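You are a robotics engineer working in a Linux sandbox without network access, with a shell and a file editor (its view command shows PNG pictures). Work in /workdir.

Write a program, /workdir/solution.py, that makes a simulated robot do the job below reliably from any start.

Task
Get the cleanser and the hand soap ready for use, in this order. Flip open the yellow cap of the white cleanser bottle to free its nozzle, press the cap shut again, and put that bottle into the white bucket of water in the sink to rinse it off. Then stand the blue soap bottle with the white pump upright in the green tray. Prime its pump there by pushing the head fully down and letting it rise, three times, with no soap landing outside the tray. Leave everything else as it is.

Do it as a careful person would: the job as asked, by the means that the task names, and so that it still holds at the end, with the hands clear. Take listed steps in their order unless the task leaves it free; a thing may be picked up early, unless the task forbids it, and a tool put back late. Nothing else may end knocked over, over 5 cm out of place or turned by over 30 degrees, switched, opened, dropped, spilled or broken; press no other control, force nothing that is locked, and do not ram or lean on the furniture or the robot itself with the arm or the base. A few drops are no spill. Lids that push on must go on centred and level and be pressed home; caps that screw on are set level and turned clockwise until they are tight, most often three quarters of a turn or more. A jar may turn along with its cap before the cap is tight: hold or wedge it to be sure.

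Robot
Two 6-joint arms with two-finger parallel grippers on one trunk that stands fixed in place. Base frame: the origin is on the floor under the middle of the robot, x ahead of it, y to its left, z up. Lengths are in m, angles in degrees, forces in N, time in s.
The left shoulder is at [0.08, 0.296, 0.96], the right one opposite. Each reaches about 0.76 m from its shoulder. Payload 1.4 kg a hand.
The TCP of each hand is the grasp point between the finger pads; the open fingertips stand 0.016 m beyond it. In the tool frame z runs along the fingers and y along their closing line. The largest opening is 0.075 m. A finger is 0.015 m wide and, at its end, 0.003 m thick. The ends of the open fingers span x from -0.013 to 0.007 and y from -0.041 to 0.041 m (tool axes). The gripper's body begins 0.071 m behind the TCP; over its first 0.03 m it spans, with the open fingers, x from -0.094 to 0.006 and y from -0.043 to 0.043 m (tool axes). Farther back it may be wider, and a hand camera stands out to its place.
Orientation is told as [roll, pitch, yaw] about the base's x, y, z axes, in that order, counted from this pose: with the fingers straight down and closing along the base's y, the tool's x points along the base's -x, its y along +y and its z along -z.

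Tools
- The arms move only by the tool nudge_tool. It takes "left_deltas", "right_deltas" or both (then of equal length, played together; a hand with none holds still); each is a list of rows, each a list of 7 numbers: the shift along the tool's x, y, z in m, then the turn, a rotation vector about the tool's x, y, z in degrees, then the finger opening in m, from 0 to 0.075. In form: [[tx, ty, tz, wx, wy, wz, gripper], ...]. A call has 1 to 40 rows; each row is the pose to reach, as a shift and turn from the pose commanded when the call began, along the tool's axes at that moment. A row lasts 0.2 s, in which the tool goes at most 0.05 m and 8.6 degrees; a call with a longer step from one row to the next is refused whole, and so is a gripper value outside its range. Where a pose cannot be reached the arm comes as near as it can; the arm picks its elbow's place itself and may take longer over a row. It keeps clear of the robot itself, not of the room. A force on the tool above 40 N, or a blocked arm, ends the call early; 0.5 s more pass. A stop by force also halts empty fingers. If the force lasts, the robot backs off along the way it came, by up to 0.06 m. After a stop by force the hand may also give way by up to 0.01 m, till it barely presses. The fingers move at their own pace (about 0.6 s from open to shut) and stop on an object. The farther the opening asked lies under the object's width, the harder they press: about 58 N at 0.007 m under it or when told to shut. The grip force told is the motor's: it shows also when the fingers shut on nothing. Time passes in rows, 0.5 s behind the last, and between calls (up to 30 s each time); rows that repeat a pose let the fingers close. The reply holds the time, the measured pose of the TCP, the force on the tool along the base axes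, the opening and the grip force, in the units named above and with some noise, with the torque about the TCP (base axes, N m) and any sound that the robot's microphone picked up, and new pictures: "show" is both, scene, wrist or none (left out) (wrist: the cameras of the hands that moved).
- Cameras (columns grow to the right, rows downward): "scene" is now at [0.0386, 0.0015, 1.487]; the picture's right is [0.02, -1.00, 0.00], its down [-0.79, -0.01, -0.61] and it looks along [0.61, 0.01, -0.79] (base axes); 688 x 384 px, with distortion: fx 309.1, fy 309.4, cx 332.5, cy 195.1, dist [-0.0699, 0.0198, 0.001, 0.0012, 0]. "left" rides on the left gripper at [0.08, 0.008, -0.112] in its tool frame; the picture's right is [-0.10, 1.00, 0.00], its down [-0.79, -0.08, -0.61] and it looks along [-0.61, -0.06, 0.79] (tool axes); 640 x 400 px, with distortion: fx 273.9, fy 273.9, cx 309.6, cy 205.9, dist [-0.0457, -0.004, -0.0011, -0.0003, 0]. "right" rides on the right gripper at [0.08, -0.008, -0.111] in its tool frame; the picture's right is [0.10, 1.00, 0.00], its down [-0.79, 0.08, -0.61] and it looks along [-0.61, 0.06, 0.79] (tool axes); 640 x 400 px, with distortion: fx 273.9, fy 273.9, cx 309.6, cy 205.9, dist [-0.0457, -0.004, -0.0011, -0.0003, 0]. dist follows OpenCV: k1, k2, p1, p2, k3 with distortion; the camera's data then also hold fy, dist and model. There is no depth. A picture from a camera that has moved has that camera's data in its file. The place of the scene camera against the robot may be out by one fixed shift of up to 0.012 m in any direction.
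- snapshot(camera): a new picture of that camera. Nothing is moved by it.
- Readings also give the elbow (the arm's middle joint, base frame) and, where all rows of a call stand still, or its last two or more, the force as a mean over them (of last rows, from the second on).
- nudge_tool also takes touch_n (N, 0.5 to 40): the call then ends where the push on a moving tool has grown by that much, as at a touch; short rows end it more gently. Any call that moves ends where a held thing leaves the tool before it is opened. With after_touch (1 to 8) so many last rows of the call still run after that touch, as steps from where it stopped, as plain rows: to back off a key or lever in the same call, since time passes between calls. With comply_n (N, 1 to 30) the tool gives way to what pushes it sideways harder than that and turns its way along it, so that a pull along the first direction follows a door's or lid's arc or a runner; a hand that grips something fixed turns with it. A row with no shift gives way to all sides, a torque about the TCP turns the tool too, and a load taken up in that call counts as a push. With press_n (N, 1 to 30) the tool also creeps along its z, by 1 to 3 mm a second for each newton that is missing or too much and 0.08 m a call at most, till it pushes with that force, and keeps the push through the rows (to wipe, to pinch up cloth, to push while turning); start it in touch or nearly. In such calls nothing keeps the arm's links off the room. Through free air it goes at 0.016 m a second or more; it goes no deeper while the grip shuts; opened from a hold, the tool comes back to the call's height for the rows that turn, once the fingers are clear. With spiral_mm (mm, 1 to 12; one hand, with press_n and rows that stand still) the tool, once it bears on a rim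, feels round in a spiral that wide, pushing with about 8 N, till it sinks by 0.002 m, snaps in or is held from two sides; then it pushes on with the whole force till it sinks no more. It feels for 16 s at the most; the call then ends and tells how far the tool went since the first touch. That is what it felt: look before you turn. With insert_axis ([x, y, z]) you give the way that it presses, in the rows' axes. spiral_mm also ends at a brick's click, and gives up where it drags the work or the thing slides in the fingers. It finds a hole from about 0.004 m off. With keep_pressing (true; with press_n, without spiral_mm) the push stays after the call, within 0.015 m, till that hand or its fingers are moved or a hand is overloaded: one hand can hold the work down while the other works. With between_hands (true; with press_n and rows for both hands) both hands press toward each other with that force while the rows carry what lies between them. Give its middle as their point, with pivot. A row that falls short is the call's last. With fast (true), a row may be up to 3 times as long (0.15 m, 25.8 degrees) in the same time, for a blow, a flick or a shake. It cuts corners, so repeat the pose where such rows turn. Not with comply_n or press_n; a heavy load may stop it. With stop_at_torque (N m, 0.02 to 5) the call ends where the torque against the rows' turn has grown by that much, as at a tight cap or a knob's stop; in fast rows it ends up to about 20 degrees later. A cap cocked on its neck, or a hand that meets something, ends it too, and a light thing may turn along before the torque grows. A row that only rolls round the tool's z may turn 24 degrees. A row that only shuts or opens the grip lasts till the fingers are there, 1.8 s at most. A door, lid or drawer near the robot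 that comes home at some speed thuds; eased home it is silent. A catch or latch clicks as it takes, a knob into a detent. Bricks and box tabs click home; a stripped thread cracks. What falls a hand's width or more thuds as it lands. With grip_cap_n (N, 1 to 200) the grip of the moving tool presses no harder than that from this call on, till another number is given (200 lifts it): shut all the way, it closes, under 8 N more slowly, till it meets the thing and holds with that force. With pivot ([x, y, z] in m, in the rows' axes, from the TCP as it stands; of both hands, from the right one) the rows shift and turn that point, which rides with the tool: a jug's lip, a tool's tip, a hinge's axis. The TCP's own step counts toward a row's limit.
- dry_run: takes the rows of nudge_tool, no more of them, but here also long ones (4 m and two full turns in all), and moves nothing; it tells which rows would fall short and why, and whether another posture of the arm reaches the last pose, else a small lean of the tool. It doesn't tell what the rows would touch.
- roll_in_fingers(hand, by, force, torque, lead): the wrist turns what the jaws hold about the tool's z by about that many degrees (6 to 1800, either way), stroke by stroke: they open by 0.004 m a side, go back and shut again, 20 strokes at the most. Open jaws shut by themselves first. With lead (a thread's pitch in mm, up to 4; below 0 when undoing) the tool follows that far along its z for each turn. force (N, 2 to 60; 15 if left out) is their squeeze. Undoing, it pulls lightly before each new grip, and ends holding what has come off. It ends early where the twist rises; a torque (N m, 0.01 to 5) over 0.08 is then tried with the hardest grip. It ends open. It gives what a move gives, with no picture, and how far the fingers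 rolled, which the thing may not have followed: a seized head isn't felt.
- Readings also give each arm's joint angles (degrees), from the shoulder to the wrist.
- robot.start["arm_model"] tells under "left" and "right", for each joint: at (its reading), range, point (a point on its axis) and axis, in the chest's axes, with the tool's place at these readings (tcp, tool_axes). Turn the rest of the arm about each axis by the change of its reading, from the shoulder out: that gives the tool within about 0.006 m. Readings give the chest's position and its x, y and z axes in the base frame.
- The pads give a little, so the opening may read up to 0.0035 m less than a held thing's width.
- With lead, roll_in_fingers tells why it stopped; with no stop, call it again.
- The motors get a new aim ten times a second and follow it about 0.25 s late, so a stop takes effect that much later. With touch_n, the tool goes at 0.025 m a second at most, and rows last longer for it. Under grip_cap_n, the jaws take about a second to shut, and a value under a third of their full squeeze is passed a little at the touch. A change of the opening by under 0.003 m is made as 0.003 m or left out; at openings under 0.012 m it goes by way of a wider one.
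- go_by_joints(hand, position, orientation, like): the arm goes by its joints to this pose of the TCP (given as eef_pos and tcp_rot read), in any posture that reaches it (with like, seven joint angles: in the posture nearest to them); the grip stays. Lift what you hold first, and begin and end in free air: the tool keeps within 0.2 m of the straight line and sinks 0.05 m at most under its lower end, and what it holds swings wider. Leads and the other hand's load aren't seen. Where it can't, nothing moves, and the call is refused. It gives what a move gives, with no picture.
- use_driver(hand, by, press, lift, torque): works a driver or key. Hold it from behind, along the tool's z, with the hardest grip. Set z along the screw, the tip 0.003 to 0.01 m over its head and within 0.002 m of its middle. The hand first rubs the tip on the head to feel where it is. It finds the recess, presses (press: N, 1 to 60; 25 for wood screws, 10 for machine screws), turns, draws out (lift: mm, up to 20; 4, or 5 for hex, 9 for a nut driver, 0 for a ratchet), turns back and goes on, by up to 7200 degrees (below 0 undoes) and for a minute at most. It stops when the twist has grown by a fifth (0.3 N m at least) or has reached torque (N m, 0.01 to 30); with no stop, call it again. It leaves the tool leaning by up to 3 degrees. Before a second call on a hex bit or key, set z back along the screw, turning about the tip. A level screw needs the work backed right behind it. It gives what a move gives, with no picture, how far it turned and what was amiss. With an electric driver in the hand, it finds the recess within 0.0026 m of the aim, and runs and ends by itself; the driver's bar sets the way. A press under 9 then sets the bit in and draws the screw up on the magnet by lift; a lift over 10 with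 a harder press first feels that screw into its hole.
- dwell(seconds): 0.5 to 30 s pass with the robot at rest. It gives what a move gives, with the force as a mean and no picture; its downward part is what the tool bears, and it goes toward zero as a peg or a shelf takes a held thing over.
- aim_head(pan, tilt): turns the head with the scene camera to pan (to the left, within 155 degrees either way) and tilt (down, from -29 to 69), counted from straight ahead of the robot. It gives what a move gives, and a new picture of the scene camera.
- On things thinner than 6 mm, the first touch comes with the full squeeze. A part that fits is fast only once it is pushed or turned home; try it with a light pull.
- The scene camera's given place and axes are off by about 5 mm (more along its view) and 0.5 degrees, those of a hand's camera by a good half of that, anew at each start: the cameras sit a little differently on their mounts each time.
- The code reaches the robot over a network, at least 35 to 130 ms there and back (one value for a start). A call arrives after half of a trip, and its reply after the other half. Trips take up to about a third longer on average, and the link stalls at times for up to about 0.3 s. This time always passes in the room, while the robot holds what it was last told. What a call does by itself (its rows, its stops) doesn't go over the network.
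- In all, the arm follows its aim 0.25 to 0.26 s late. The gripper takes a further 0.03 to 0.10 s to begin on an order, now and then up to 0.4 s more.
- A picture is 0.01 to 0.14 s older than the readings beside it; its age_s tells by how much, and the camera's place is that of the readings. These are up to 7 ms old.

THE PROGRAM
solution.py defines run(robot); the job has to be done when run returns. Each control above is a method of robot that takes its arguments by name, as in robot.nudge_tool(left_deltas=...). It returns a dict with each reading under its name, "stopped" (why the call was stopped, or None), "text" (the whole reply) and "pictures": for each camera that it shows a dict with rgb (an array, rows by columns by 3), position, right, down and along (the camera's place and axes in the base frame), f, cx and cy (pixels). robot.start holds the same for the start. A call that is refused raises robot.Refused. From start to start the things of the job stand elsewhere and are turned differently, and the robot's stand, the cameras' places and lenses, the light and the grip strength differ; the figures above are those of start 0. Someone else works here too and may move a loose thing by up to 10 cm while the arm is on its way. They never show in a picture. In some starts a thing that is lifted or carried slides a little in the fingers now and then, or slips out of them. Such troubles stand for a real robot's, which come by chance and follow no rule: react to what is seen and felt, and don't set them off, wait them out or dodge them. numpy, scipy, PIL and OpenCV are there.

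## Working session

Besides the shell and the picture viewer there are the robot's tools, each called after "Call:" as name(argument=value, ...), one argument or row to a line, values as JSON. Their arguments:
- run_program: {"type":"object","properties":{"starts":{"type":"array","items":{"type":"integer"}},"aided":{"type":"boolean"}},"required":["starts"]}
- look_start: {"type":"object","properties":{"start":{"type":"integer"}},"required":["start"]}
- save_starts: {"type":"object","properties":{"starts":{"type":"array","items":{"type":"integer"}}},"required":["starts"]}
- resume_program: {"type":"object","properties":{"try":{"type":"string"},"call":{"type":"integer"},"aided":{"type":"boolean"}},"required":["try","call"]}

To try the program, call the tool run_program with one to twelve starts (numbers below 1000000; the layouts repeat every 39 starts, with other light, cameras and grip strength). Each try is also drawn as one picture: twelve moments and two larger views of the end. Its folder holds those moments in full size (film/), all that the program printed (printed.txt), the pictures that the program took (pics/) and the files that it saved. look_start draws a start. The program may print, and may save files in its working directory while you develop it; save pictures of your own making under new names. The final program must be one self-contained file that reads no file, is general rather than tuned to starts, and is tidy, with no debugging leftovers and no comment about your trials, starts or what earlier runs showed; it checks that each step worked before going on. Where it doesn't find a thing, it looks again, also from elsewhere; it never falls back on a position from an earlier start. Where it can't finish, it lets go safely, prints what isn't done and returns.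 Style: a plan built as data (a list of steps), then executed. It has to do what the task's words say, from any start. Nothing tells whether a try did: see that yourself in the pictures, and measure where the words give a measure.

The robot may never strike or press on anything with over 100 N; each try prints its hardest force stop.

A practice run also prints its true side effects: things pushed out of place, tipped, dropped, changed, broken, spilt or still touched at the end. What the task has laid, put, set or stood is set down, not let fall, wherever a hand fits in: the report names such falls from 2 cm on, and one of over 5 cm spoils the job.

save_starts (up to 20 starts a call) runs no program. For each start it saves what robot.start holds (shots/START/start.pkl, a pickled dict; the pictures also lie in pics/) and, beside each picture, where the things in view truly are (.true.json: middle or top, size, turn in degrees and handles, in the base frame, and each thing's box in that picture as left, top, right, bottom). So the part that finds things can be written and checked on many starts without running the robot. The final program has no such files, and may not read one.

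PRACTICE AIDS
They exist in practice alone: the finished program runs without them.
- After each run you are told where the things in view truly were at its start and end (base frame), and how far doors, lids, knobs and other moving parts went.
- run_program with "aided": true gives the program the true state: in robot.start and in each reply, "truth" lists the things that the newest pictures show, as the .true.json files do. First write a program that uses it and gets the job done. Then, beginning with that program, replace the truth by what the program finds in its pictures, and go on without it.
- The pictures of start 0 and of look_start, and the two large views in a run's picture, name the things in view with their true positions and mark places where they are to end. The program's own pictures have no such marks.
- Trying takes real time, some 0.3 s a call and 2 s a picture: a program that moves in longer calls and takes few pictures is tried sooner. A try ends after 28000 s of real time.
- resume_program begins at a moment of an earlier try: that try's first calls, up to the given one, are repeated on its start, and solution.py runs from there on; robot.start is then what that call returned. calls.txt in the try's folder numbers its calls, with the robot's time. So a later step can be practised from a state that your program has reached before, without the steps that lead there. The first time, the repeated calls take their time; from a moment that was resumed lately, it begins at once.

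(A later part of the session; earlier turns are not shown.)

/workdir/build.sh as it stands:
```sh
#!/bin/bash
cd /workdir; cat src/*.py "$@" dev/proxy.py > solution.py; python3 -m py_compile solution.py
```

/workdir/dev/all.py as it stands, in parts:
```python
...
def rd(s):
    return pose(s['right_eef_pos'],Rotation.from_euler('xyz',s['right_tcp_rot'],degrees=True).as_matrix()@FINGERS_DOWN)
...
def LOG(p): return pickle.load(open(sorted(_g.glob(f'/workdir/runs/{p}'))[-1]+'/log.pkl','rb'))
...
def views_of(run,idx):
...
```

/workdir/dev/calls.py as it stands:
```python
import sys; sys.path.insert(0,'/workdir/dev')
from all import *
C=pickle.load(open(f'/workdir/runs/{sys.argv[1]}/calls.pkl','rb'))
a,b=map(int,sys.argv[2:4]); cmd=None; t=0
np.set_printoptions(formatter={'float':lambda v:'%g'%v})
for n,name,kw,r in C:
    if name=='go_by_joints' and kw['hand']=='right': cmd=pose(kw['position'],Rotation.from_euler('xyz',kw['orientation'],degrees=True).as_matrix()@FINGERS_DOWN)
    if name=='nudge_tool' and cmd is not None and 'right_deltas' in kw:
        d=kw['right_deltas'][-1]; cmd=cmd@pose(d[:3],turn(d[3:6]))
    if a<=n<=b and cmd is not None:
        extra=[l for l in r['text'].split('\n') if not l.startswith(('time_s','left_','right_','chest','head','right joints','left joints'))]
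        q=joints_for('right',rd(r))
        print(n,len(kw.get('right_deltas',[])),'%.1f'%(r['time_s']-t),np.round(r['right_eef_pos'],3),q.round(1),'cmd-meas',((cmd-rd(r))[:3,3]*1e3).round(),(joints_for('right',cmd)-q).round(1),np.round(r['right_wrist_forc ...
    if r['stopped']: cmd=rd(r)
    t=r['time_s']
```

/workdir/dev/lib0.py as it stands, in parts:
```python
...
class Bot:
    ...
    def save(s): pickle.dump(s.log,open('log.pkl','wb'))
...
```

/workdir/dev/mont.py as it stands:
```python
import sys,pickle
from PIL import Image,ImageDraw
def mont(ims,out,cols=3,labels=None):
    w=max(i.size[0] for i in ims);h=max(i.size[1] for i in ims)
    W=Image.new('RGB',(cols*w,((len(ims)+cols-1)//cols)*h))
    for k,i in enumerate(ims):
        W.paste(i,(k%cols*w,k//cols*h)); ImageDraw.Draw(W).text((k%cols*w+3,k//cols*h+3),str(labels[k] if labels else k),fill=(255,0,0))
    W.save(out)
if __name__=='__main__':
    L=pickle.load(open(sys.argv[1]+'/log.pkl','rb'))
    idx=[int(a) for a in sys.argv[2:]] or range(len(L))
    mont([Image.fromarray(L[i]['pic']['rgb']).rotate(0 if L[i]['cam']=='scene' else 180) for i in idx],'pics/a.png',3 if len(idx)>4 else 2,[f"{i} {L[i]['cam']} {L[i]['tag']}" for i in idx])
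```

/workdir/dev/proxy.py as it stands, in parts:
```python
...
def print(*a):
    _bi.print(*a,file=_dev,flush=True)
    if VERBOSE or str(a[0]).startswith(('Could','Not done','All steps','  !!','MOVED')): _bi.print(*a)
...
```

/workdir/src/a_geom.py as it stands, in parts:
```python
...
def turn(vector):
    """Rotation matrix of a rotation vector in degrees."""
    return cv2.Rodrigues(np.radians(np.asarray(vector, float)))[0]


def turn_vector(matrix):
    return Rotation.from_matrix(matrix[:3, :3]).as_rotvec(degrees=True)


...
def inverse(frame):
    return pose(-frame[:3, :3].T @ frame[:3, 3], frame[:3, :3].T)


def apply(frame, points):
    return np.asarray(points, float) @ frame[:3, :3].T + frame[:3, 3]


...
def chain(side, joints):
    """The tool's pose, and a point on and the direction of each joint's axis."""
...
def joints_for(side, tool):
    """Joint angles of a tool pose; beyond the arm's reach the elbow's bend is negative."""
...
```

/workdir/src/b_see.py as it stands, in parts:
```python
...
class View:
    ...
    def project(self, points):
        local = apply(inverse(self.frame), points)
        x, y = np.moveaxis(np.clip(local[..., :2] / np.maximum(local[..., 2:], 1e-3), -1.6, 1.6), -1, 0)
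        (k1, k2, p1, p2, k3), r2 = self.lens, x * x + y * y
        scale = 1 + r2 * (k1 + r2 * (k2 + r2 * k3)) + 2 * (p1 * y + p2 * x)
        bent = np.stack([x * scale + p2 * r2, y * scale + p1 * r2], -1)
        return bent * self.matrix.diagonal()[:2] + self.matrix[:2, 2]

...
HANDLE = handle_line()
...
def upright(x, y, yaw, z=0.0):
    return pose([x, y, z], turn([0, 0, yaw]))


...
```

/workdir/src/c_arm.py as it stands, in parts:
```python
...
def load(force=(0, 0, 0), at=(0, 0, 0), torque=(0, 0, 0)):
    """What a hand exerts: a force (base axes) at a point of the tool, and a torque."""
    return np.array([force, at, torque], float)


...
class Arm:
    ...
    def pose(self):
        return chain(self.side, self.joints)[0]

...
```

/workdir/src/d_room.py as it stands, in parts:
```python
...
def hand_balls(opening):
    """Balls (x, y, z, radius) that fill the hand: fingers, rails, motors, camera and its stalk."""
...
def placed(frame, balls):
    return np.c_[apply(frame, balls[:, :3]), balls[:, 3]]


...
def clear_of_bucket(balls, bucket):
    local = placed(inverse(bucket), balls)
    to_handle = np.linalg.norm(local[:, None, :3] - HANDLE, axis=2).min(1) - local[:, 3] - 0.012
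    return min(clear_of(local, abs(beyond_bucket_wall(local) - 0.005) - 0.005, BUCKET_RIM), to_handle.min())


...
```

```bash
cd /workdir && grep -v settled runs/032_start31/dev.txt | cut -c1-200 | sed -n 1,48p; python3 dev/calls.py 032_start31 36 50
```

```text
least bend 31.5
least bend 31.8
off [ 0.   0.6 -0.7  4.   2.5 -5. ] mount [ 2.9 -2.  -5.2] D [-12.2   7.4  -0.3] tab -2 bucket ([-2.0, 0.0], 0.8) tray ([-9.0, -8.0], -2.1) front 0.43
  T 37 lid -0.0 [0.637, -0.213, 0.931] -28.0 0 seen 0.8 [3.1 1.2 2.1] err [ 0.2  0.5 -2.3] 0.075 [0.18]
  T 42 lid -0.0 [0.633, -0.212, 0.931] 8.0 1 down at [ 0.623 -0.206  1.024] err [-1.1  0.  -0.1] lag 0.009 w 0.0432 [0.653, 0.079, 0.751]
MOVED 45 61.0 peg tray [0.501, -0.365, 0.934] 2.0 [0.489, -0.372, 0.934] 2.0
off [ 0.   0.6 -0.7  4.   2.5 -5. ] mount [ 2.9 -2.  -5.2] D [-12.    7.3   0.5] tab -4 bucket ([-2.0, 0.0], 0.8) tray ([3.0, -1.0], -4.1) front 0.43
  T 57 lid -0.0 [0.633, -0.214, 0.931] 8.0 0 seen 0.5 [2.8 2.2 1.7] err [-1.3  1.9 -7.1] 0.075 [0.18]
  T 60 lid -0.0 [0.633, -0.214, 0.931] 8.0 0 seen -0.1 [ 2.8 -2.4 -0.3] err [-2.3  1.6 -4.4] 0.075 [0.15]
  moving 71 3.3
  T 72 lid 68.3 [0.633, -0.216, 0.931] 10.0 1 seen 68.8 [-1.4  2.   0. ] err [ 0.1  0.3 -6.9] 0.0557 [0.33]
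  T 74 lid 68.3 [0.633, -0.214, 0.931] 10.0 0 seen 68.8 [-0.4 -0.5 -0.1] err [ 0.1  0.3 -6.9] 0.0557 [0.3]
  T 77 lid 68.3 [0.633, -0.214, 0.931] 10.0 0 seen 68.2 [ 1.3 -2.7  1.1] err [-0.9  0.  -7.4] 0.0557 [0.18]
  T 85 lid 150.0 [0.633, -0.214, 0.931] 9.0 0 seen 149.3 [-1.   4.1 -2. ] err [-1.4 -0.9 -3. ] 0.0146 [0.21]
  T 87 lid 150.0 [0.633, -0.214, 0.931] 9.0 0 seen 149.5 [-0.3 -0.  -0. ] err [-1.4 -0.9 -3. ] 0.0146 [0.18]
  T 92 lid 27.7 [0.633, -0.214, 0.931] 9.0 0 seen 28.2 [ 1.  -1.7  0.8] err [-2.5 -0.9 -4.1] 0.0 [0.2]
  ~~ 96 click
  T 100 lid -0.0 [0.633, -0.214, 0.931] 9.0 0 seen 0.1 [ 0.4 -1.7  1. ] err [ 2.6 -1.2  2.1] 0.0 [0.19]
  T 104 lid -0.0 [0.633, -0.214, 0.931] 9.0 0 seen -1.6 [ 1.2  1.  -0.9] err [ 1.4 -0.6  2.7] 0.0749 [0.27]
bucket check 0.001 0.3
bucket plan [33.523  0.01 ] [ 0.598  0.105  6.825 -1.87 ] clear 0.011
  T 109 lid -0.0 [0.6, -0.215, 1.033] 9.0 2 lifted at [ 0.593 -0.208  1.138] err [ 0.9 -0.1  3.1] lag 0.056 w 0.0426 [0.653, 0.079, 0.751]
bucket check 0.001 0.5
  T 111 lid -0.0 [0.615, 0.097, 0.729] 12.0 1 down at [0.599 0.107 0.835] err [0.8 2.  5.2] lag 0.017 w 0.0425 [0.653, 0.079, 0.751]
  T 113 lid -0.0 [0.616, 0.097, 0.729] 12.0 1 in bucket at [0.599 0.107 0.835] err [0.8 2.  5.2] lag 0.017 w 0.0425 [0.653, 0.079, 0.751]
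  tray 120 [-9. -5.] 0
  S 121 from head err [-20.    2.7  -0.5] nozzle -113 [0.776, -0.218, 0.894] 0 []
  S 130 placed rough [-25.   6.] err [-0.8  2.5 -1.9] nozzle -29 [0.776, -0.218, 0.894] 0 [0.18, 0.25, 0.28]
collar grip 0 17 cost 0.10 clear 0.010 nozzle 84
  S 133 sighted err [-1.2  5.1 -0.3] nozzle -29 [0.776, -0.218, 0.894] 0 [0.24, 0.36]
  !! 138 stopped in row 7 (right hand): the held thing left the tool; the commanded pose is now the measured one
Could not stand the soap in the tray: stopped in row 7 (right hand): the held thing left the tool; the commanded pose is now the measured one
  tray 146 [-10.  -5.] 0
  S 147 from head err [-26.    3.7  -0.5] nozzle -108 [0.722, -0.213, 0.894] 0 []
  S 156 placed rough [-23.   4.] err [-0.1  2.5 -1.8] nozzle 0 [0.722, -0.213, 0.894] 0 [0.24, 0.47, 0.22]
collar grip -30 20 cost 0.16 clear 0.014 nozzle 138
  S 159 sighted err [-0.4  2.4  0.7] nozzle 0 [0.722, -0.213, 0.894] 0 [0.47, 0.8]
  T 167 lid -0.0 [0.615, 0.095, 0.729] 12.0 0 lifted at [ 0.626 -0.212  1.1  ] err [-0.6  1.4 -5.7] lag 0.031 w 0.0294 [0.653, 0.079, 0.751]
  T 168 lid -0.0 [0.615, 0.095, 0.729] 12.0 0 lifted at [ 0.478 -0.376  1.106] err [ 0.1 -0.4  1.4] lag 0.015 w 0.0294 [0.653, 0.079, 0.751]
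  tray 169 [-10.  -3.] 0
  H 171 err [  1.4  -1.  -27.4] axis true [ 2. -1.] seen [-1.  2.] nozzle 2 [0.989, 1.123] 0.0294
  T 172 lid -0.0 [0.615, 0.095, 0.729] 12.0 0 down at [ 0.474 -0.375  1.047] err [ -3.8  -0.6 -13.4] lag 0.006 w 0.0294 [0.653, 0.079, 0.751]
  H 173 err [  2.3   1.2 -13.5] axis true [ 6. -4.] seen [0. 0.] nozzle 2 [0.93, 1.066] 0.0294
  S 185 placed rough [-13.  -2.] err [ 3.8 -4.5  4. ] nozzle -1 [0.475, -0.37, 0.984] 0 [0.12, 0.36, 0.33]
  S 189 sighted err [ 2.7 -3.   1.9] nozzle -1 [0.475, -0.37, 0.984] 0 [0.59, 0.67]
  P 198 [-20.  52.] seen 0.01 true 0.009 0 [-0.8 -0.2 -3.4] [ -4.1  -0.2 -18. ] w 0.021 0.021 noz -180 lag 0.090 [0.56]
  S 202 risen 0.002 err [ 2.7 -3.   1.9] nozzle -1 [0.475, -0.37, 0.984] 0 [0.57]
  S 204 sighted err [ 2.2 -3.1  1. ] nozzle -1 [0.475, -0.37, 0.984] 0 [0.5, 0.95]
38 5 2.0 [0.628 -0.21 1.043] [15.8 -68.1 83.7 -2.3 -27.3 12.8] cmd-meas [3 0 -3] [-0.1 0.8 -0.6 -0.1 0.1 -0.5] [-8 -1 -1] 
39 2 0.9 [0.629 -0.209 1.039] [15.9 -67.6 83.7 -2.4 -27.4 12.4] cmd-meas [1 1 -2] [0.2 0.6 -0.7 0.6 -0.5 -0.2] [-4 -2 -1] 
40 2 1.4 [0.629 -0.209 1.04] [15.9 -67.6 83.3 -1.8 -27.4 12.6] cmd-meas [1 1 -3] [0.2 0.6 -0.4 0.1 -0.4 -0.4] [-2 -0 2] 
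41 2 1.0 [0.629 -0.208 1.043] [15.9 -67.8 83.2 -2 -27.5 12.5] cmd-meas [9 1 54] [0.1 -1.4 -2 -6.3 -1 -0.3] [-0 0 -5] 
42 22 5.0 [0.629 -0.209 1.039] [4 -68.7 84.8 -2.5 18.1 -1.5] cmd-meas [1 -2 -8] [-0.2 0.8 -0.2 0.5 0 -0.1] [-3 0 -0] 
43 2 1.0 [0.629 -0.209 1.039] [4 -68.7 84.8 -2.5 18 -1.5] cmd-meas [1 -2 -8] [-0.2 0.9 -0.2 0.5 0.2 -0.1] [-3 1 1] 
44 2 1.2 [0.629 -0.21 1.039] [4 -68.7 84.8 -2.5 18 -1.5] cmd-meas [1 -2 -8] [-0.2 0.9 -0.2 0.5 0.1 -0.1] [-4 0 -0] 
45 3 1.2 [0.575 -0.235 1.033] [0.9 -79.6 99.9 -6 21 -2.5] cmd-meas [-2 -2 2] [-0.3 -0.6 0.4 -0 0.4 -0.2] [5 0 1] 
46 19 4.4 [0.531 -0.126 1.093] [33.6 -58.3 38.3 75.9 -55.5 58.4] cmd-meas [-0 2 -1] [0.3 0.3 -0.2 0.2 -0.3 0.3] [-5 -6 -4] 
49 22 5.2 [0.559 -0.318 1.08] [-14.4 -57.5 37.6 76.6 50.3 -48.5] cmd-meas [-1 -1 2] [-0.2 -0.5 0.5 -0.5 0.5 -0.3] [11 -4 6] 
```

```bash
cd /workdir && cat dev/all.py dev/crop.py dev/t7.py; ls runs/032_start98/film runs/032_start98/pics | head -30; python3 - <<'E'
import pickle
L=pickle.load(open('/workdir/runs/032_start98/log.pkl','rb'))
for l in L:
    if 83<=l['n']<=93:
        print(l['n'],l['cam'],[(t['name'],t.get('centre'),t.get('yaw'),t.get('tilt')) for t in l['truth'] if t['name'] in('bucket','cream cleanser','bucket handle','tall plastic cup')])
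C=pickle.load(open('/workdir/runs/032_start98/calls.pkl','rb'))
for n,name,kw,r in C:
    if 83<=n<=91: print(n,[(t['name'],t.get('centre'),t.get('yaw'),t.get('tilt')) for t in r.get('truth') or [] if t['name'] in('bucket','cream cleanser')])
E
```

```text
import glob as _g,pickle,sys,time
exec(''.join(open(f).read() for f in sorted(_g.glob('/workdir/src/*.py'))))
from mont import mont,Image
np.set_printoptions(precision=3,suppress=True,linewidth=200)
def rd(s):
    return pose(s['right_eef_pos'],Rotation.from_euler('xyz',s['right_tcp_rot'],degrees=True).as_matrix()@FINGERS_DOWN)
def tr(l,name):
    r={}
    for t in l['truth'] or []:
        if t['name']==name: r.update(t)
    return r
def LOG(p): return pickle.load(open(sorted(_g.glob(f'/workdir/runs/{p}'))[-1]+'/log.pkl','rb'))
def calib(L,idx):
    V=[]
    for i in idx:
        v=View(L[i]['pic']); T=rd(L[i]['state']); v.joints=joints_for('right',T); v.m=inverse(T)@v.frame; v.hidden=v.shadow(*(apply(T,b) for b in finger_bodies(L[i]['state']['right_grip_width']))); V.append(v)
    off,m,F=fit_hand('right',V,V[0].m)
    for v,f in zip(V,F): v.frame=f
    return V,off,m
def plane(v,o,eu,ev,n,m):
    U,W=np.meshgrid(np.arange(n),np.arange(m)); P=np.array(o)+U[...,None]*np.array(eu)+W[...,None]*np.array(ev)
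    uv=v.project(P).astype(np.float32); return np.clip(cv2.remap(v.rgb,uv[...,0],uv[...,1],cv2.INTER_CUBIC),0,255).astype(np.uint8)
def capcrop(v,top,edge,K=None,ang=0,S=400,half=.035):
    u,w=v.project(top-[0,0,.008]); r=half*v.focal/np.linalg.norm(top-v.place); k=S/2/r
    im=cv2.warpAffine(np.clip(v.rgb,0,255).astype(np.uint8),np.array([[k,0,-(u-r)*k],[0,k,-(w-r)*k]]),(S,S),flags=cv2.INTER_CUBIC); f=lambda P:((v.project(P)-[u-r,w-r])*k).round().astype(np.int32)
    if edge is not None:
        for p in f(apply(v.frame,np.c_[edge,np.ones(len(edge))])): cv2.circle(im,tuple(map(int,p)),1,(255,0,0),-1)
    if K is not None:
        for P in(apply(K,CAP_BASE),apply(lid_swing(K,ang)@K,LID),apply(lid_swing(K,ang)@K,TAB)): cv2.polylines(im,[cv2.convexHull(f(P))],True,(0,0,255))
    return Image.fromarray(im).rotate(180)
def views_of(run,idx):
    d=sorted(_g.glob(f'/workdir/runs/{run}'))[-1]
    L=pickle.load(open(d+'/log.pkl','rb')); off,mount,told,D,sh=pickle.load(open(d+'/cal.pkl','rb'))
    V=[]
    for i in idx:
        v=View(L[i]['pic'])
        if L[i]['cam']=='scene': v.frame=shifted(v.frame,sh)
        else:
            v.joints=joints_for('right',v.frame@inverse(told)); T=chain('right',v.joints+off)[0]; v.frame=T@mount; v.tool=T
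            v.hidden=v.shadow(*(apply(T,b) for b in finger_bodies(L[i]['state']['right_grip_width'])))
        v.l=L[i]; V.append(v)
    return V,D

def soapcrop(v,P,bodies,S=380,half=.06,down=.045):
    u,w=v.project(apply(P,[0,0,-down])); r=half*v.focal/np.linalg.norm(P[:3,3]-v.place); k=S/2/r
    im=cv2.warpAffine(np.clip(255*(v.rgb/255)**.8,0,255).astype(np.uint8),np.array([[k,0,-(u-r)*k],[0,k,-(w-r)*k]]),(S,S),flags=cv2.INTER_CUBIC)
    for z in silhouette(v,P,bodies)[0]: cv2.circle(im,(int(round((z.real-u+r)*k)),int(round((z.imag-w+r)*k))),0,(255,0,0),-1)
    return Image.fromarray(im).rotate(180)

class PX: match=[]
import sys,glob; sys.path.insert(0,'/workdir/dev')
from mont import *
import numpy as np
# usage: crop.py run cam x0 y0 x1 y1 scale cols idx...
run=sorted(glob.glob(f'/workdir/runs/{sys.argv[1]}*'))[-1]; cam=sys.argv[2]; box=list(map(int,sys.argv[3:7])); sc=float(sys.argv[7]); cols=int(sys.argv[8])
L=[l for l in pickle.load(open(run+'/log.pkl','rb')) if cam in(l['cam'],'all')]
print([(i,l['n']) for i,l in enumerate(L)] if len(sys.argv)<=9 else '')
idx=[int(a) for a in sys.argv[9:]] or range(len(L))
ims=[]
for i in idx:
    im=Image.fromarray((255*(L[i]['pic']['rgb']/255.)**0.7).astype(np.uint8)).rotate(0 if L[i]['cam']=='scene' else 180).crop(box); ims.append(im.resize((int(im.size[0]*sc),int(im.size[1]*sc)),Image.BICUBIC))
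mont(ims,'/workdir/pics/a.png',cols,[f"{i}: {L[i]['cam']} {L[i]['tag']}" for i in idx])
import sys; sys.path.insert(0,'/workdir/dev')
from all import *
import json,glob
def truth(s):
    T={}
    for f in glob.glob(f'/workdir/shots/{s}/pics/*.true.json'):
        j=json.load(open(f))
        for t in (j if isinstance(j,list) else j.get('things',j)): T.setdefault(t['name'],{}).update(t)
    return T
def job(s,D=0,bend=16,askew=0):
    T=truth(s); j=Job.__new__(Job); r=j.room=Room(); r.least_bend=bend; d=np.array([D,0,0])
    c=np.array(T['cream cleanser']['centre'])+d; c[2]=LEDGE+CLEANSER_HEIGHT
    r.cap=pose(c,turn([0,0,natural_heading(c)+askew-90]))
    b=T['bucket']; r.bucket=upright(b['centre'][0]+D,b['centre'][1],b['yaw']); t=T['peg tray']; r.tray=upright(t['centre'][0]+D,t['centre'][1],t['yaw'])
    p=T['hand soap bottle']; r.pump=upright(p['centre'][0]+D,p['centre'][1],p['yaw']+199,LEDGE+SOAP_HEIGHT)
    r.sink_front={1:.53,10:.48,11:.48,18:.48,19:.48,20:.48}.get(s,.435)+D; r.sink_side=c[1]-.042; j.pump_force=19
    return j
if __name__=='__main__':
    for s,D,b in[(10,.033,16),(10,.033,35),(1,-.003,16),(11,0,16),(20,.002,16),(18,0,16),(19,.015,23),(0,.033,35)]:
        j=job(s,D,b); W=j.way_into_bucket(); print(s,D,b,joints_for('right',W[-1]).round(),[round(joints_for('right',w)[2]) for w in W])
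        h=search(j.collar_cost,[-50,5],[50,40],tries=200); print('   collar',h.round(),joints_for('right',j.collar_grip(*h)).round(),round(j.room.hand_clearance(j.collar_grip(*h),.06,False),3))
runs/032_start98/film:
00_0s.png
01_16s.png
02_38s.png
03_62s.png
04_83s.png
05_98s.png
06_109s.png
07_123s.png
08_133s.png
09_157s.png
10_186s.png
11_208s.png

runs/032_start98/pics:
000_left.json
000_left.png
000_right.json
000_right.png
000_scene.json
000_scene.png
004_scene.json
004_scene.png
006_right.json
006_right.png
007_right.json
007_right.png
010_right.json
010_right.png
011_right.json
83 scene [('cream cleanser', [0.62, -0.209, 1.029], -1.0, 1), ('bucket', [0.703, 0.079, 0.751], -84.0, 0), ('bucket handle', [0.717, -0.056, 0.886], None, None)]
85 right [('cream cleanser', [0.684, -0.019, 0.751], 24.0, 3), ('bucket', [0.71, 0.085, 0.751], -83.0, 0), ('bucket handle', [0.726, -0.05, 0.886], None, None), ('tall plastic cup', [0.715, -0.132, 0.695], -90.0, 0)]
86 scene [('cream cleanser', [0.684, -0.019, 0.751], 24.0, 3), ('bucket', [0.71, 0.085, 0.751], -83.0, 0), ('bucket handle', [0.726, -0.05, 0.886], None, None), ('tall plastic cup', [0.715, -0.132, 0.695], -90.0, 0)]
92 scene [('cream cleanser', [0.665, -0.058, 0.729], 30.0, 0), ('bucket', [0.68, 0.051, 0.751], -76.0, 0)]
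93 scene [('cream cleanser', [0.665, -0.058, 0.729], 30.0, 0), ('bucket', [0.68, 0.051, 0.751], -76.0, 0)]
83 [('cream cleanser', [0.62, -0.209, 1.029], -1.0, 1), ('bucket', [0.703, 0.079, 0.751], -84.0, 0)]
84 [('cream cleanser', [0.684, -0.019, 0.751], 24.0, 3), ('bucket', [0.71, 0.085, 0.751], -83.0, 0)]
87 [('cream cleanser', [0.682, -0.021, 0.729], 23.0, 0), ('bucket', [0.71, 0.086, 0.751], -83.0, 0)]
88 [('cream cleanser', [0.682, -0.02, 0.729], 23.0, 0), ('bucket', [0.71, 0.086, 0.751], -83.0, 0)]
89 [('cream cleanser', [0.682, -0.02, 0.729], 23.0, 0), ('bucket', [0.71, 0.086, 0.751], -83.0, 0)]
90 [('cream cleanser', [0.665, -0.058, 0.729], 30.0, 0), ('bucket', [0.68, 0.051, 0.751], -76.0, 0)]
91 [('cream cleanser', [0.665, -0.058, 0.729], 30.0, 0), ('bucket', [0.68, 0.051, 0.751], -76.0, 0)]
```

```bash
cd /workdir && cat > dev/t10.py <<'E'
import sys; sys.path.insert(0,'/workdir/dev')
from all import *
L=LOG(sys.argv[1]); ns=list(map(int,sys.argv[2:]))
idx=[i for i,l in enumerate(L) if l['n'] in ns]
V,D=views_of(sys.argv[1],idx); ims=[]
for v in V:
    im=Image.fromarray(np.clip(255*(v.rgb/255)**.7,0,255).astype(np.uint8))
    if v.l['cam']=='scene':
        u,w=v.project(np.array(v.l['state']['right_eef_pos']))
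        im=im.crop((int(u-80),int(w-45),int(u+80),int(w+55))).resize((640,400),Image.BICUBIC)
    else: im=im.rotate(180)
    ims.append(im)
mont(ims,'/workdir/pics/a.png',2,[v.l['tag'] for v in V])
E
python3 dev/t10.py 032_start98 85 86
```

```text
(no output)
```

View /workdir/pics/a.png

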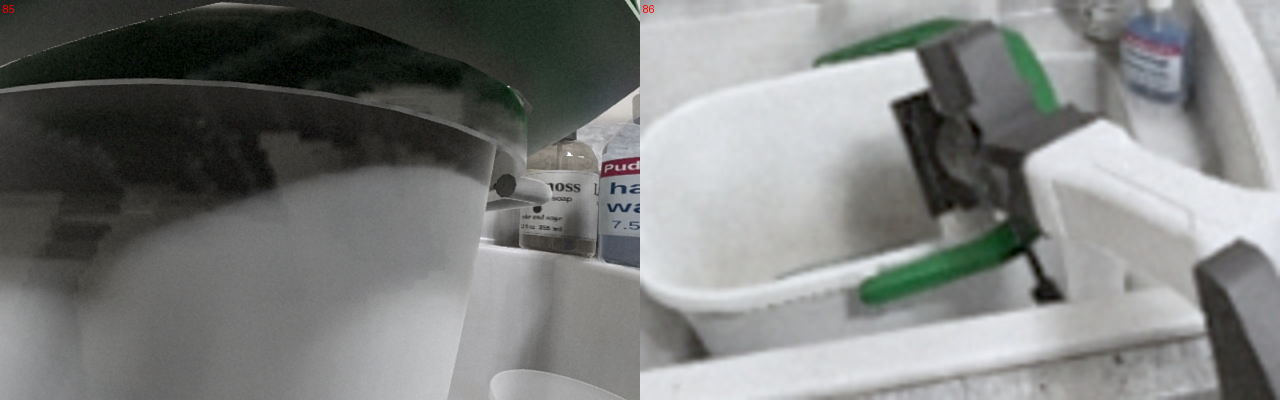

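```bash
cd /workdir && cat dev/e9.py; sed -n 86,94p runs/032_start98/calls.txt | cut -c1-150; python3 - <<'E'
import pickle,numpy as np
C=pickle.load(open('/workdir/runs/032_start98/calls.pkl','rb'))
rows=[kw for n,name,kw,r in C if n==90][0]['right_deltas']
open('/workdir/dev/e10.py','w').write('''
ROWS=%s
def main(robot):
    prev=np.eye(4)
    for r in ROWS[:14]:
        F=pose(r[:3],turn(r[3:6])); d=inverse(prev)@F; prev=F
        s=robot.nudge_tool(right_deltas=[np.r_[d[:3,3],turn_vector(d),r[6]].tolist()],show='scene')
        b=PX.T['bucket']; print(np.round(s['right_eef_pos'],3),np.round(s['right_wrist_force']),b['centre'],b['yaw'],b['tilt'],PX.T['cream cleanser']['centre'])
'''%np.round(rows,5).tolist())
E
./build.sh dev/e10.py
```

```text
def main(robot):
    robot.snapshot(camera='right'); robot.snapshot(camera='scene')
86 109.3 s snapshot
87 110.5 s nudge_tool
88 111.6 s nudge_tool
89 112.4 s nudge_tool
90 117.1 s nudge_tool
91 122.1 s nudge_tool
92 123.2 s aim_head
93 124.3 s aim_head
94 125.5 s aim_head
```

Call:
resume_program(
  try="032_start98",
  call=89,
  aided=true,
)

```text
start 98: the program ran to its end; ended at 124 s after 14 calls; force stops 0; side effects: none; picture: runs/033_start98/film.png
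truly, at the start (base frame, m): cream cleanser flip lid middle [0.668, -0.201, 1.038], turned to -0.0 degrees (shut 0.0, open 150.0); cream cleanser middle [0.668, -0.201, 0.931], turned 9.0 degrees; bucket middle [0.703, 0.079, 0.751], turned -84.0 degrees; hand soap bottle middle [0.799, -0.209, 0.894], turned 138.0 degrees; hand soap pump middle [0.802, -0.21, 0.976], slid to -0.0 (shut 0.0, open 0.009); peg tray middle [0.572, -0.362, 0.934], turned 169.0 degrees; soil level dial middle [0.631, -0.554, 1.024], turned to 76.0 degrees (shut 0.0, open 114.0)
truly, at the end (base frame, m): cream cleanser flip lid middle [0.666, -0.055, 0.836], turned to -0.0 degrees (shut 0.0, open 150.0); cream cleanser middle [0.665, -0.055, 0.729], turned 26.0 degrees; bucket middle [0.687, 0.052, 0.751], turned -80.0 degrees; hand soap bottle middle [0.799, -0.209, 0.894], turned 138.0 degrees; hand soap pump middle [0.802, -0.21, 0.976], slid to -0.0 (shut 0.0, open 0.009); bucket handle middle [0.711, -0.082, 0.886], turned to -0.0 degrees (shut 0.0, open 164.0); swivel spout middle [0.864, 0.088, 1.019], turned to 35.5 degrees (shut -35.0, open 60.0); cold tap handle middle [0.927, 0.075, 0.969], turned to 0.0 degrees (shut 0.0, open 80.0); castile soap pump middle [0.896, -0.183, 0.98], slid to -0.0 (shut 0.0, open 0.009); castile soap bottle middle [0.901, -0.184, 0.897], turned -90.0 degrees; hot tap handle middle [0.926, 0.188, 0.969], turned to 0.0 degrees (shut 0.0, open 80.0); peg tray middle [0.572, -0.362, 0.934], turned 169.0 degrees; tall plastic cup middle [0.715, -0.134, 0.695], turned -90.0 degrees; silicone scrubber middle [0.934, 0.294, 0.935], turned -90.0 degrees
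truly, parts that move: cream cleanser flip lid turns from 0 (shut) to 150 (open) degrees: -0 at the start, -0 to 142.1 on the way, -0 at the end; hand soap pump slides from 0 (shut) to 9 (open) mm: -0 at the start, -0 to -0 on the way, -0 at the end; soil level dial turns from 0 (shut) to 114 (open) degrees: 76 at the start, 76 to 76 on the way, 76 at the end; wash temperature dial turns from 0 (shut) to 114 (open) degrees: 76 at the start, 76 to 76 on the way, 76 at the end; bucket handle turns from 0 (shut) to 164 (open) degrees: -0 at the start, -0 to 25.9 on the way, -0 at the end; washer lid turns from 0 (shut) to 103 (open) degrees: -0 at the start, -0 to -0 on the way, -0 at the end; swivel spout turns from -35 (shut) to 60 (open) degrees: 35.5 at the start, 35.5 to 35.5 on the way, 35.5 at the end; castile soap pump slides from 0 (shut) to 9 (open) mm: -0 at the start, -0 to -0 on the way, -0 at the end
[ 0.692 -0.007  0.851] [-11.  -6.   9.] [0.71, 0.086, 0.751] -83.0 0 [0.682, -0.02, 0.729]
[ 0.692 -0.006  0.852] [5. 2. 8.] [0.71, 0.086, 0.751] -83.0 0 [0.682, -0.02, 0.729]
[ 0.693 -0.006  0.853] [ 2. -0.  7.] [0.71, 0.086, 0.751] -83.0 0 [0.682, -0.02, 0.729]
[ 0.693 -0.008  0.856] [-3. -0.  5.] [0.71, 0.086, 0.751] -83.0 0 [0.682, -0.02, 0.729]
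[ 0.689 -0.007  0.859] [11.  7. -1.] [0.71, 0.086, 0.751] -83.0 0 [0.682, -0.02, 0.729]
[ 0.677 -0.005  0.864] [13.  9. -4.] [0.708, 0.083, 0.751] -85.0 0 [0.677, -0.022, 0.729]
[0.674 0.001 0.885] [ 8.  5. -3.] [0.708, 0.083, 0.751] -85.0 0 [0.677, -0.022, 0.729]
[0.666 0.002 0.9  ] [16. 11. -3.] [0.706, 0.077, 0.751] -86.0 0 [0.673, -0.027, 0.729]
[0.66  0.003 0.909] [-5.  1. -6.] [0.703, 0.073, 0.751] -86.0 0 [0.67, -0.032, 0.729]
MOVED 10 120.2 bucket [0.703, 0.073, 0.751] -86.0 [0.695, 0.064, 0.751] -83.0
[0.658 0.002 0.928] [ 6.  6. -6.] [0.695, 0.064, 0.751] -83.0 0 [0.668, -0.042, 0.729]
MOVED 11 121.0 cream cleanser [0.668, -0.042, 0.729] 23.0 [0.665, -0.055, 0.729] 26.0
MOVED 11 121.0 bucket [0.695, 0.064, 0.751] -83.0 [0.687, 0.052, 0.751] -80.0
[ 0.666 -0.012  0.959] [ 1. -0. -3.] [0.687, 0.052, 0.751] -80.0 0 [0.665, -0.055, 0.729]
[ 0.668 -0.015  1.   ] [ 6.  3. -2.] [0.687, 0.052, 0.751] -80.0 0 [0.665, -0.055, 0.729]
[ 0.665 -0.018  1.027] [14.  6.  3.] [0.687, 0.052, 0.751] -80.0 0 [0.665, -0.055, 0.729]
[ 0.661 -0.02   1.048] [12.  6.  3.] [0.687, 0.052, 0.751] -80.0 0 [0.665, -0.055, 0.729]
cpu 1
```

```bash
cd /workdir && python3 dev/crop.py 033_start98 scene 220 130 360 250 2.7 4 3 5 6 7 8 9 10 11
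```

```text
(no output)
```

View /workdir/pics/a.png

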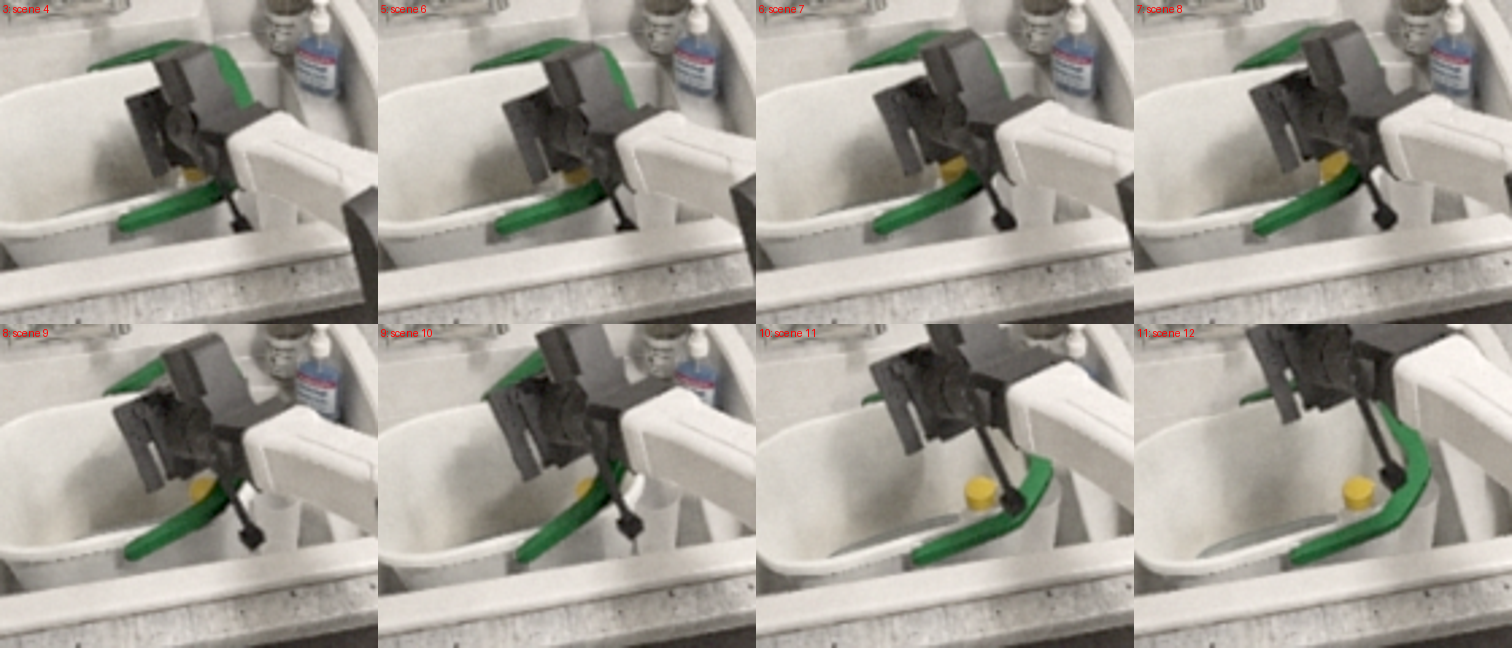

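```bash
cd /workdir && cat > dev/t11.py <<'E'
import sys; sys.path.insert(0,'/workdir/dev')
from all import *
import os
for d in sorted(_g for _g in __import__('glob').glob('/workdir/runs/0[23]*')):
    try:
        off,mount,told,D,sh=pickle.load(open(d+'/cal.pkl','rb')); C=pickle.load(open(d+'/calls.pkl','rb'))
    except Exception: continue
    lines=[l for l in open(d+'/dev.txt') if ' down at' in l] if os.path.exists(d+'/dev.txt') else []
    for n,name,kw,r in C:
        T={t['name']:t for t in r.get('truth') or []}
        if r['right_eef_pos'][2]<.91 and r['right_eef_pos'][0]>.5 and r['right_grasp_force']>20 and 'bucket' in T and 'cream cleanser' in T:
            F=chain('right',joints_for('right',rd(r))+off)[0]; b=T['bucket']; B=upright(b['centre'][0]+D[0],b['centre'][1]+D[1],b['yaw'])
            H=apply(inverse(F)@B,HANDLE); H=H[H[:,2]<0]
            k=abs(H[:,1]).argmin() if len(H) else None
            h=T['cream cleanser']['centre'][2]-.729
            if h>.003: print(d[-12:],n,'high %.3f'%h,'handle in tool',(H[k]*1e3).round(),'dip %.0f'%np.degrees(-np.arcsin(F[2,2])),'clear %.3f'%clear_of_bucket(placed(F,hand_balls(.043)),B),b['centre'],'bend %.0f'%joints_for('right',F)[2], 'end', [t['centre'] for _,_,_,q in C for t in q.get('truth') or [] if t['name']=='bucket'][-1][:2])
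E
python3 dev/t11.py
```

```text
s/022_start1 66 high 0.020 handle in tool [  15.    2. -103.] dip 29 clear -0.002 [0.751, 0.078, 0.751] bend 16 end [0.747, 0.075]
/022_start11 65 high 0.013 handle in tool [  16.   -3. -100.] dip 33 clear -0.000 [0.702, 0.079, 0.751] bend 42 end [0.701, 0.077]
/023_start49 112 high 0.027 handle in tool [ 34.   4. -87.] dip 31 clear 0.013 [0.703, 0.029, 0.751] bend 31 end [0.702, 0.029]
/023_start49 168 high 0.026 handle in tool [ 38. -17. -97.] dip 26 clear 0.009 [0.703, 0.029, 0.751] bend 13 end [0.702, 0.029]
/023_start59 68 high 0.015 handle in tool [ 14.   0. -98.] dip 34 clear 0.003 [0.702, 0.079, 0.751] bend 33 end [0.699, 0.075]
/025_start49 114 high 0.033 handle in tool [  38.  -17. -100.] dip 25 clear 0.007 [0.703, 0.029, 0.751] bend 13 end [0.703, 0.029]
/028_start19 83 high 0.012 handle in tool [  9.  -5. -96.] dip 30 clear 0.001 [0.703, 0.029, 0.751] bend 54 end [0.702, 0.027]
/028_start49 111 high 0.025 handle in tool [ 29.   3. -96.] dip 31 clear 0.005 [0.703, 0.029, 0.751] bend 36 end [0.702, 0.029]
/030_start11 88 high 0.018 handle in tool [ 13.   4. -99.] dip 30 clear 0.002 [0.703, 0.079, 0.751] bend 42 end [0.698, 0.074]
/032_start33 85 high 0.013 handle in tool [ 12.   2. -99.] dip 31 clear 0.002 [0.652, 0.079, 0.751] bend 50 end [0.65, 0.076]
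/032_start40 85 high 0.028 handle in tool [ 18.   5. -99.] dip 24 clear -0.002 [0.753, 0.079, 0.751] bend 20 end [0.749, 0.077]
/032_start98 84 high 0.022 handle in tool [  29.    2. -105.] dip 34 clear -0.003 [0.71, 0.085, 0.751] bend 24 end [0.68, 0.051]
```

```bash
cd /workdir && cat > dev/t11.py <<'E'
import sys; sys.path.insert(0,'/workdir/dev')
from all import *
import os
corners = np.array([[0.005, 0.147], [0.098, 0.143], [0.175, 0.078], [0.175, -0.078],[.098,-.143],[.005,-.147]])
line=np.vstack([np.linspace(a,b,40) for a,b in zip(corners,corners[1:])]); HH=np.c_[line,.867+.137*line[:,0]]
for d in sorted(_g for _g in __import__('glob').glob('/workdir/runs/0[23]*')):
    try:
        off,mount,told,D,sh=pickle.load(open(d+'/cal.pkl','rb')); C=pickle.load(open(d+'/calls.pkl','rb'))
    except Exception: continue
    for n,name,kw,r in C:
        T={t['name']:t for t in r.get('truth') or []}
        if r['right_eef_pos'][2]<.91 and r['right_eef_pos'][0]>.5 and r['right_grasp_force']>20 and 'bucket' in T and 'cream cleanser' in T:
            F=chain('right',joints_for('right',rd(r))+off)[0]; b=T['bucket']; B=upright(b['centre'][0]+D[0],b['centre'][1]+D[1],b['yaw'])
            H=apply(inverse(F)@B,HH); H=H[H[:,2]<0]
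            h=T['cream cleanser']['centre'][2]-.729
            if h>.003:
                print(d[-12:],n,'high %.3f'%h,'handle (x,z) at y=',*[f'{y}:{(H[abs(H[:,1]-y/1e3).argmin()]*1e3).round().astype(int).tolist()}' for y in(-70,-55,-40,0,40)])
E
python3 dev/t11.py; python3 - <<'E'
import sys; sys.path.insert(0,'/workdir/dev')
from all import *
ims=[Image.open('/workdir/runs/032_start98/film/06_109s.png'),Image.open('/workdir/start0/pics/000_scene.png')]
print(ims[0].size)
ims[0].save('/workdir/pics/a.png')
E
ls runs/033_start98/film
```

```text
s/022_start1 66 high 0.020 handle (x,z) at y= -70:[-7, -70, -82] -55:[-2, -55, -86] -40:[2, -41, -90] 0:[14, 0, -102] 40:[18, 39, -98]
/022_start11 65 high 0.013 handle (x,z) at y= -70:[-3, -70, -86] -55:[2, -55, -89] -40:[6, -41, -92] 0:[17, 1, -101] 40:[22, 41, -97]
/023_start49 112 high 0.027 handle (x,z) at y= -70:[15, -71, -63] -55:[26, -56, -81] -40:[28, -41, -82] 0:[34, 0, -87] 40:[40, 41, -91]
/023_start49 168 high 0.026 handle (x,z) at y= -70:[31, -69, -100] -55:[33, -55, -99] -40:[35, -40, -99] 0:[38, -17, -97] 40:[38, -17, -97]
/023_start59 68 high 0.015 handle (x,z) at y= -70:[-5, -69, -75] -55:[5, -55, -91] -40:[10, -40, -97] 0:[14, -1, -98] 40:[18, 40, -98]
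/025_start49 114 high 0.033 handle (x,z) at y= -70:[30, -69, -102] -55:[33, -55, -101] -40:[35, -41, -101] 0:[38, -17, -100] 40:[38, -17, -100]
/028_start19 83 high 0.012 handle (x,z) at y= -70:[-10, -70, -72] -55:[2, -55, -93] -40:[4, -40, -94] 0:[10, 1, -97] 40:[17, 39, -100]
/028_start49 111 high 0.025 handle (x,z) at y= -70:[5, -71, -74] -55:[13, -55, -84] -40:[21, -40, -93] 0:[29, 1, -96] 40:[33, 39, -94]
/030_start11 88 high 0.018 handle (x,z) at y= -70:[-8, -70, -74] -55:[3, -56, -92] -40:[5, -41, -94] 0:[12, 0, -99] 40:[19, 41, -104]
/032_start33 85 high 0.013 handle (x,z) at y= -70:[-7, -71, -76] -55:[3, -56, -92] -40:[8, -41, -100] 0:[12, 0, -99] 40:[16, 39, -99]
/032_start40 85 high 0.028 handle (x,z) at y= -70:[-5, -71, -74] -55:[3, -54, -85] -40:[9, -40, -94] 0:[18, 1, -99] 40:[23, 39, -97]
/032_start98 84 high 0.022 handle (x,z) at y= -70:[0, -70, -74] -55:[6, -54, -81] -40:[12, -41, -86] 0:[28, 0, -104] 40:[34, 39, -105]
(640, 400)
00_0s.png
01_16s.png
02_38s.png
03_55s.png
04_78s.png
05_96s.png
06_113s.png
07_116s.png
08_118s.png
09_119s.png
10_122s.png
11_124s.png
```

View /workdir/pics/a.png

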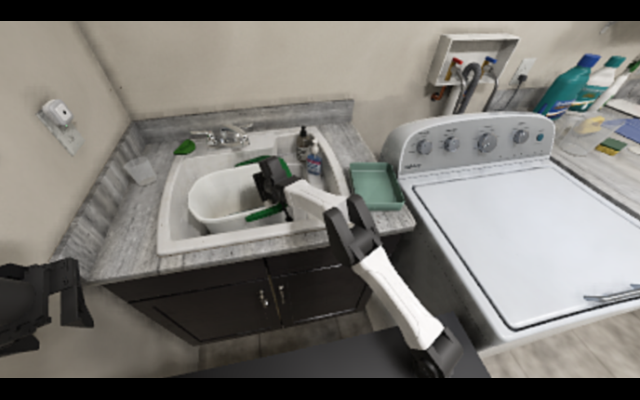

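```bash
cd /workdir && python3 dev/t10.py 032_start31 171 133; grep -h "  H " runs/03[012]*/dev.txt | tr -s ' ' | awk 'NR%2==1' | cut -c1-120
```

```text
 H 117 err [ 5.8 -3.1 9.3] axis true [0. 0.] seen [ 1. -1.] nozzle 0 [0.988, 1.12] 0.026
 H 119 err [ 2.7 -0.7 5.2] axis true [0. 0.] seen [-0. -0.] nozzle 5 [0.982, 1.114] 0.0257
 H 117 err [ 0.1 -0.9 4.7] axis true [-1. 0.] seen [-0. 0.] nozzle 4 [0.985, 1.118] 0.0258
 H 120 err [-1.2 -0.8 5.3] axis true [-2. -1.] seen [-2. -1.] nozzle 2 [0.984, 1.119] 0.0263
 H 112 err [ 2. -4.3 4.4] axis true [1. 1.] seen [1. 1.] nozzle -4 [0.985, 1.118] 0.0258
 H 120 err [-1.4 0.8 6.8] axis true [1. 1.] seen [-0. 1.] nozzle -3 [0.986, 1.119] 0.0258
 H 148 err [-1.6 -2.8 2.7] axis true [1. 1.] seen [-1. 2.] nozzle -1 [0.986, 1.12] 0.026
 H 117 err [-1.4 -1.6 4.7] axis true [ 1. -1.] seen [ 1. -2.] nozzle -13 [0.984, 1.117] 0.026
 H 138 err [ 0.6 -2.5 4.8] axis true [0. 1.] seen [0. 1.] nozzle -1 [0.983, 1.116] 0.0259
 H 119 err [-2.8 0. 2.1] axis true [1. 0.] seen [0. 0.] nozzle 2 [0.984, 1.117] 0.026
 H 116 err [-0. -2.2 7.2] axis true [ 1. -0.] seen [0. 0.] nozzle 12 [0.981, 1.114] 0.0258
 H 184 err [-0.7 0.2 7. ] axis true [0. 0.] seen [-0. 1.] nozzle 0 [0.981, 1.113] 0.0259
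 H 120 err [ 1.2 -1.8 5. ] axis true [0. 0.] seen [-0. 0.] nozzle 0 [0.986, 1.118] 0.0259
 H 117 err [-0.6 1.8 4.7] axis true [-1. -1.] seen [-0. -0.] nozzle 0 [0.984, 1.118] 0.0257
 H 117 err [-2.1 -2.3 7.5] axis true [0. 1.] seen [0. 1.] nozzle 9 [0.979, 1.111] 0.026
 H 182 err [ 2.7 -1. 1.8] axis true [-1. 1.] seen [-1. 1.] nozzle 6 [0.984, 1.117] 0.0258
 H 171 err [ 1.4 -1. -27.4] axis true [ 2. -1.] seen [-1. 2.] nozzle 2 [0.989, 1.123] 0.0294
 H 118 err [ 0.5 -1. 4.5] axis true [ 1. -1.] seen [ 0. -0.] nozzle -1 [0.983, 1.116] 0.026
 H 115 err [-1.3 -3.7 3.1] axis true [-2. 1.] seen [-1. 0.] nozzle 1 [0.987, 1.12] 0.026
 H 117 err [ 1.3 -2.2 5.7] axis true [0. 1.] seen [ 0. -0.] nozzle -4 [0.98, 1.112] 0.0258
 H 120 err [-0.2 -1.8 3.7] axis true [ 1. -1.] seen [0. 1.] nozzle 1 [0.977, 1.111] 0.0256
 H 118 err [ 3. -0.2 6.4] axis true [-1. 1.] seen [-0. 1.] nozzle 11 [0.983, 1.116] 0.0262
 H 112 err [ 5.8 -1.4 8.4] axis true [-1. 1.] seen [-0. -0.] nozzle 3 [0.981, 1.114] 0.0259
```

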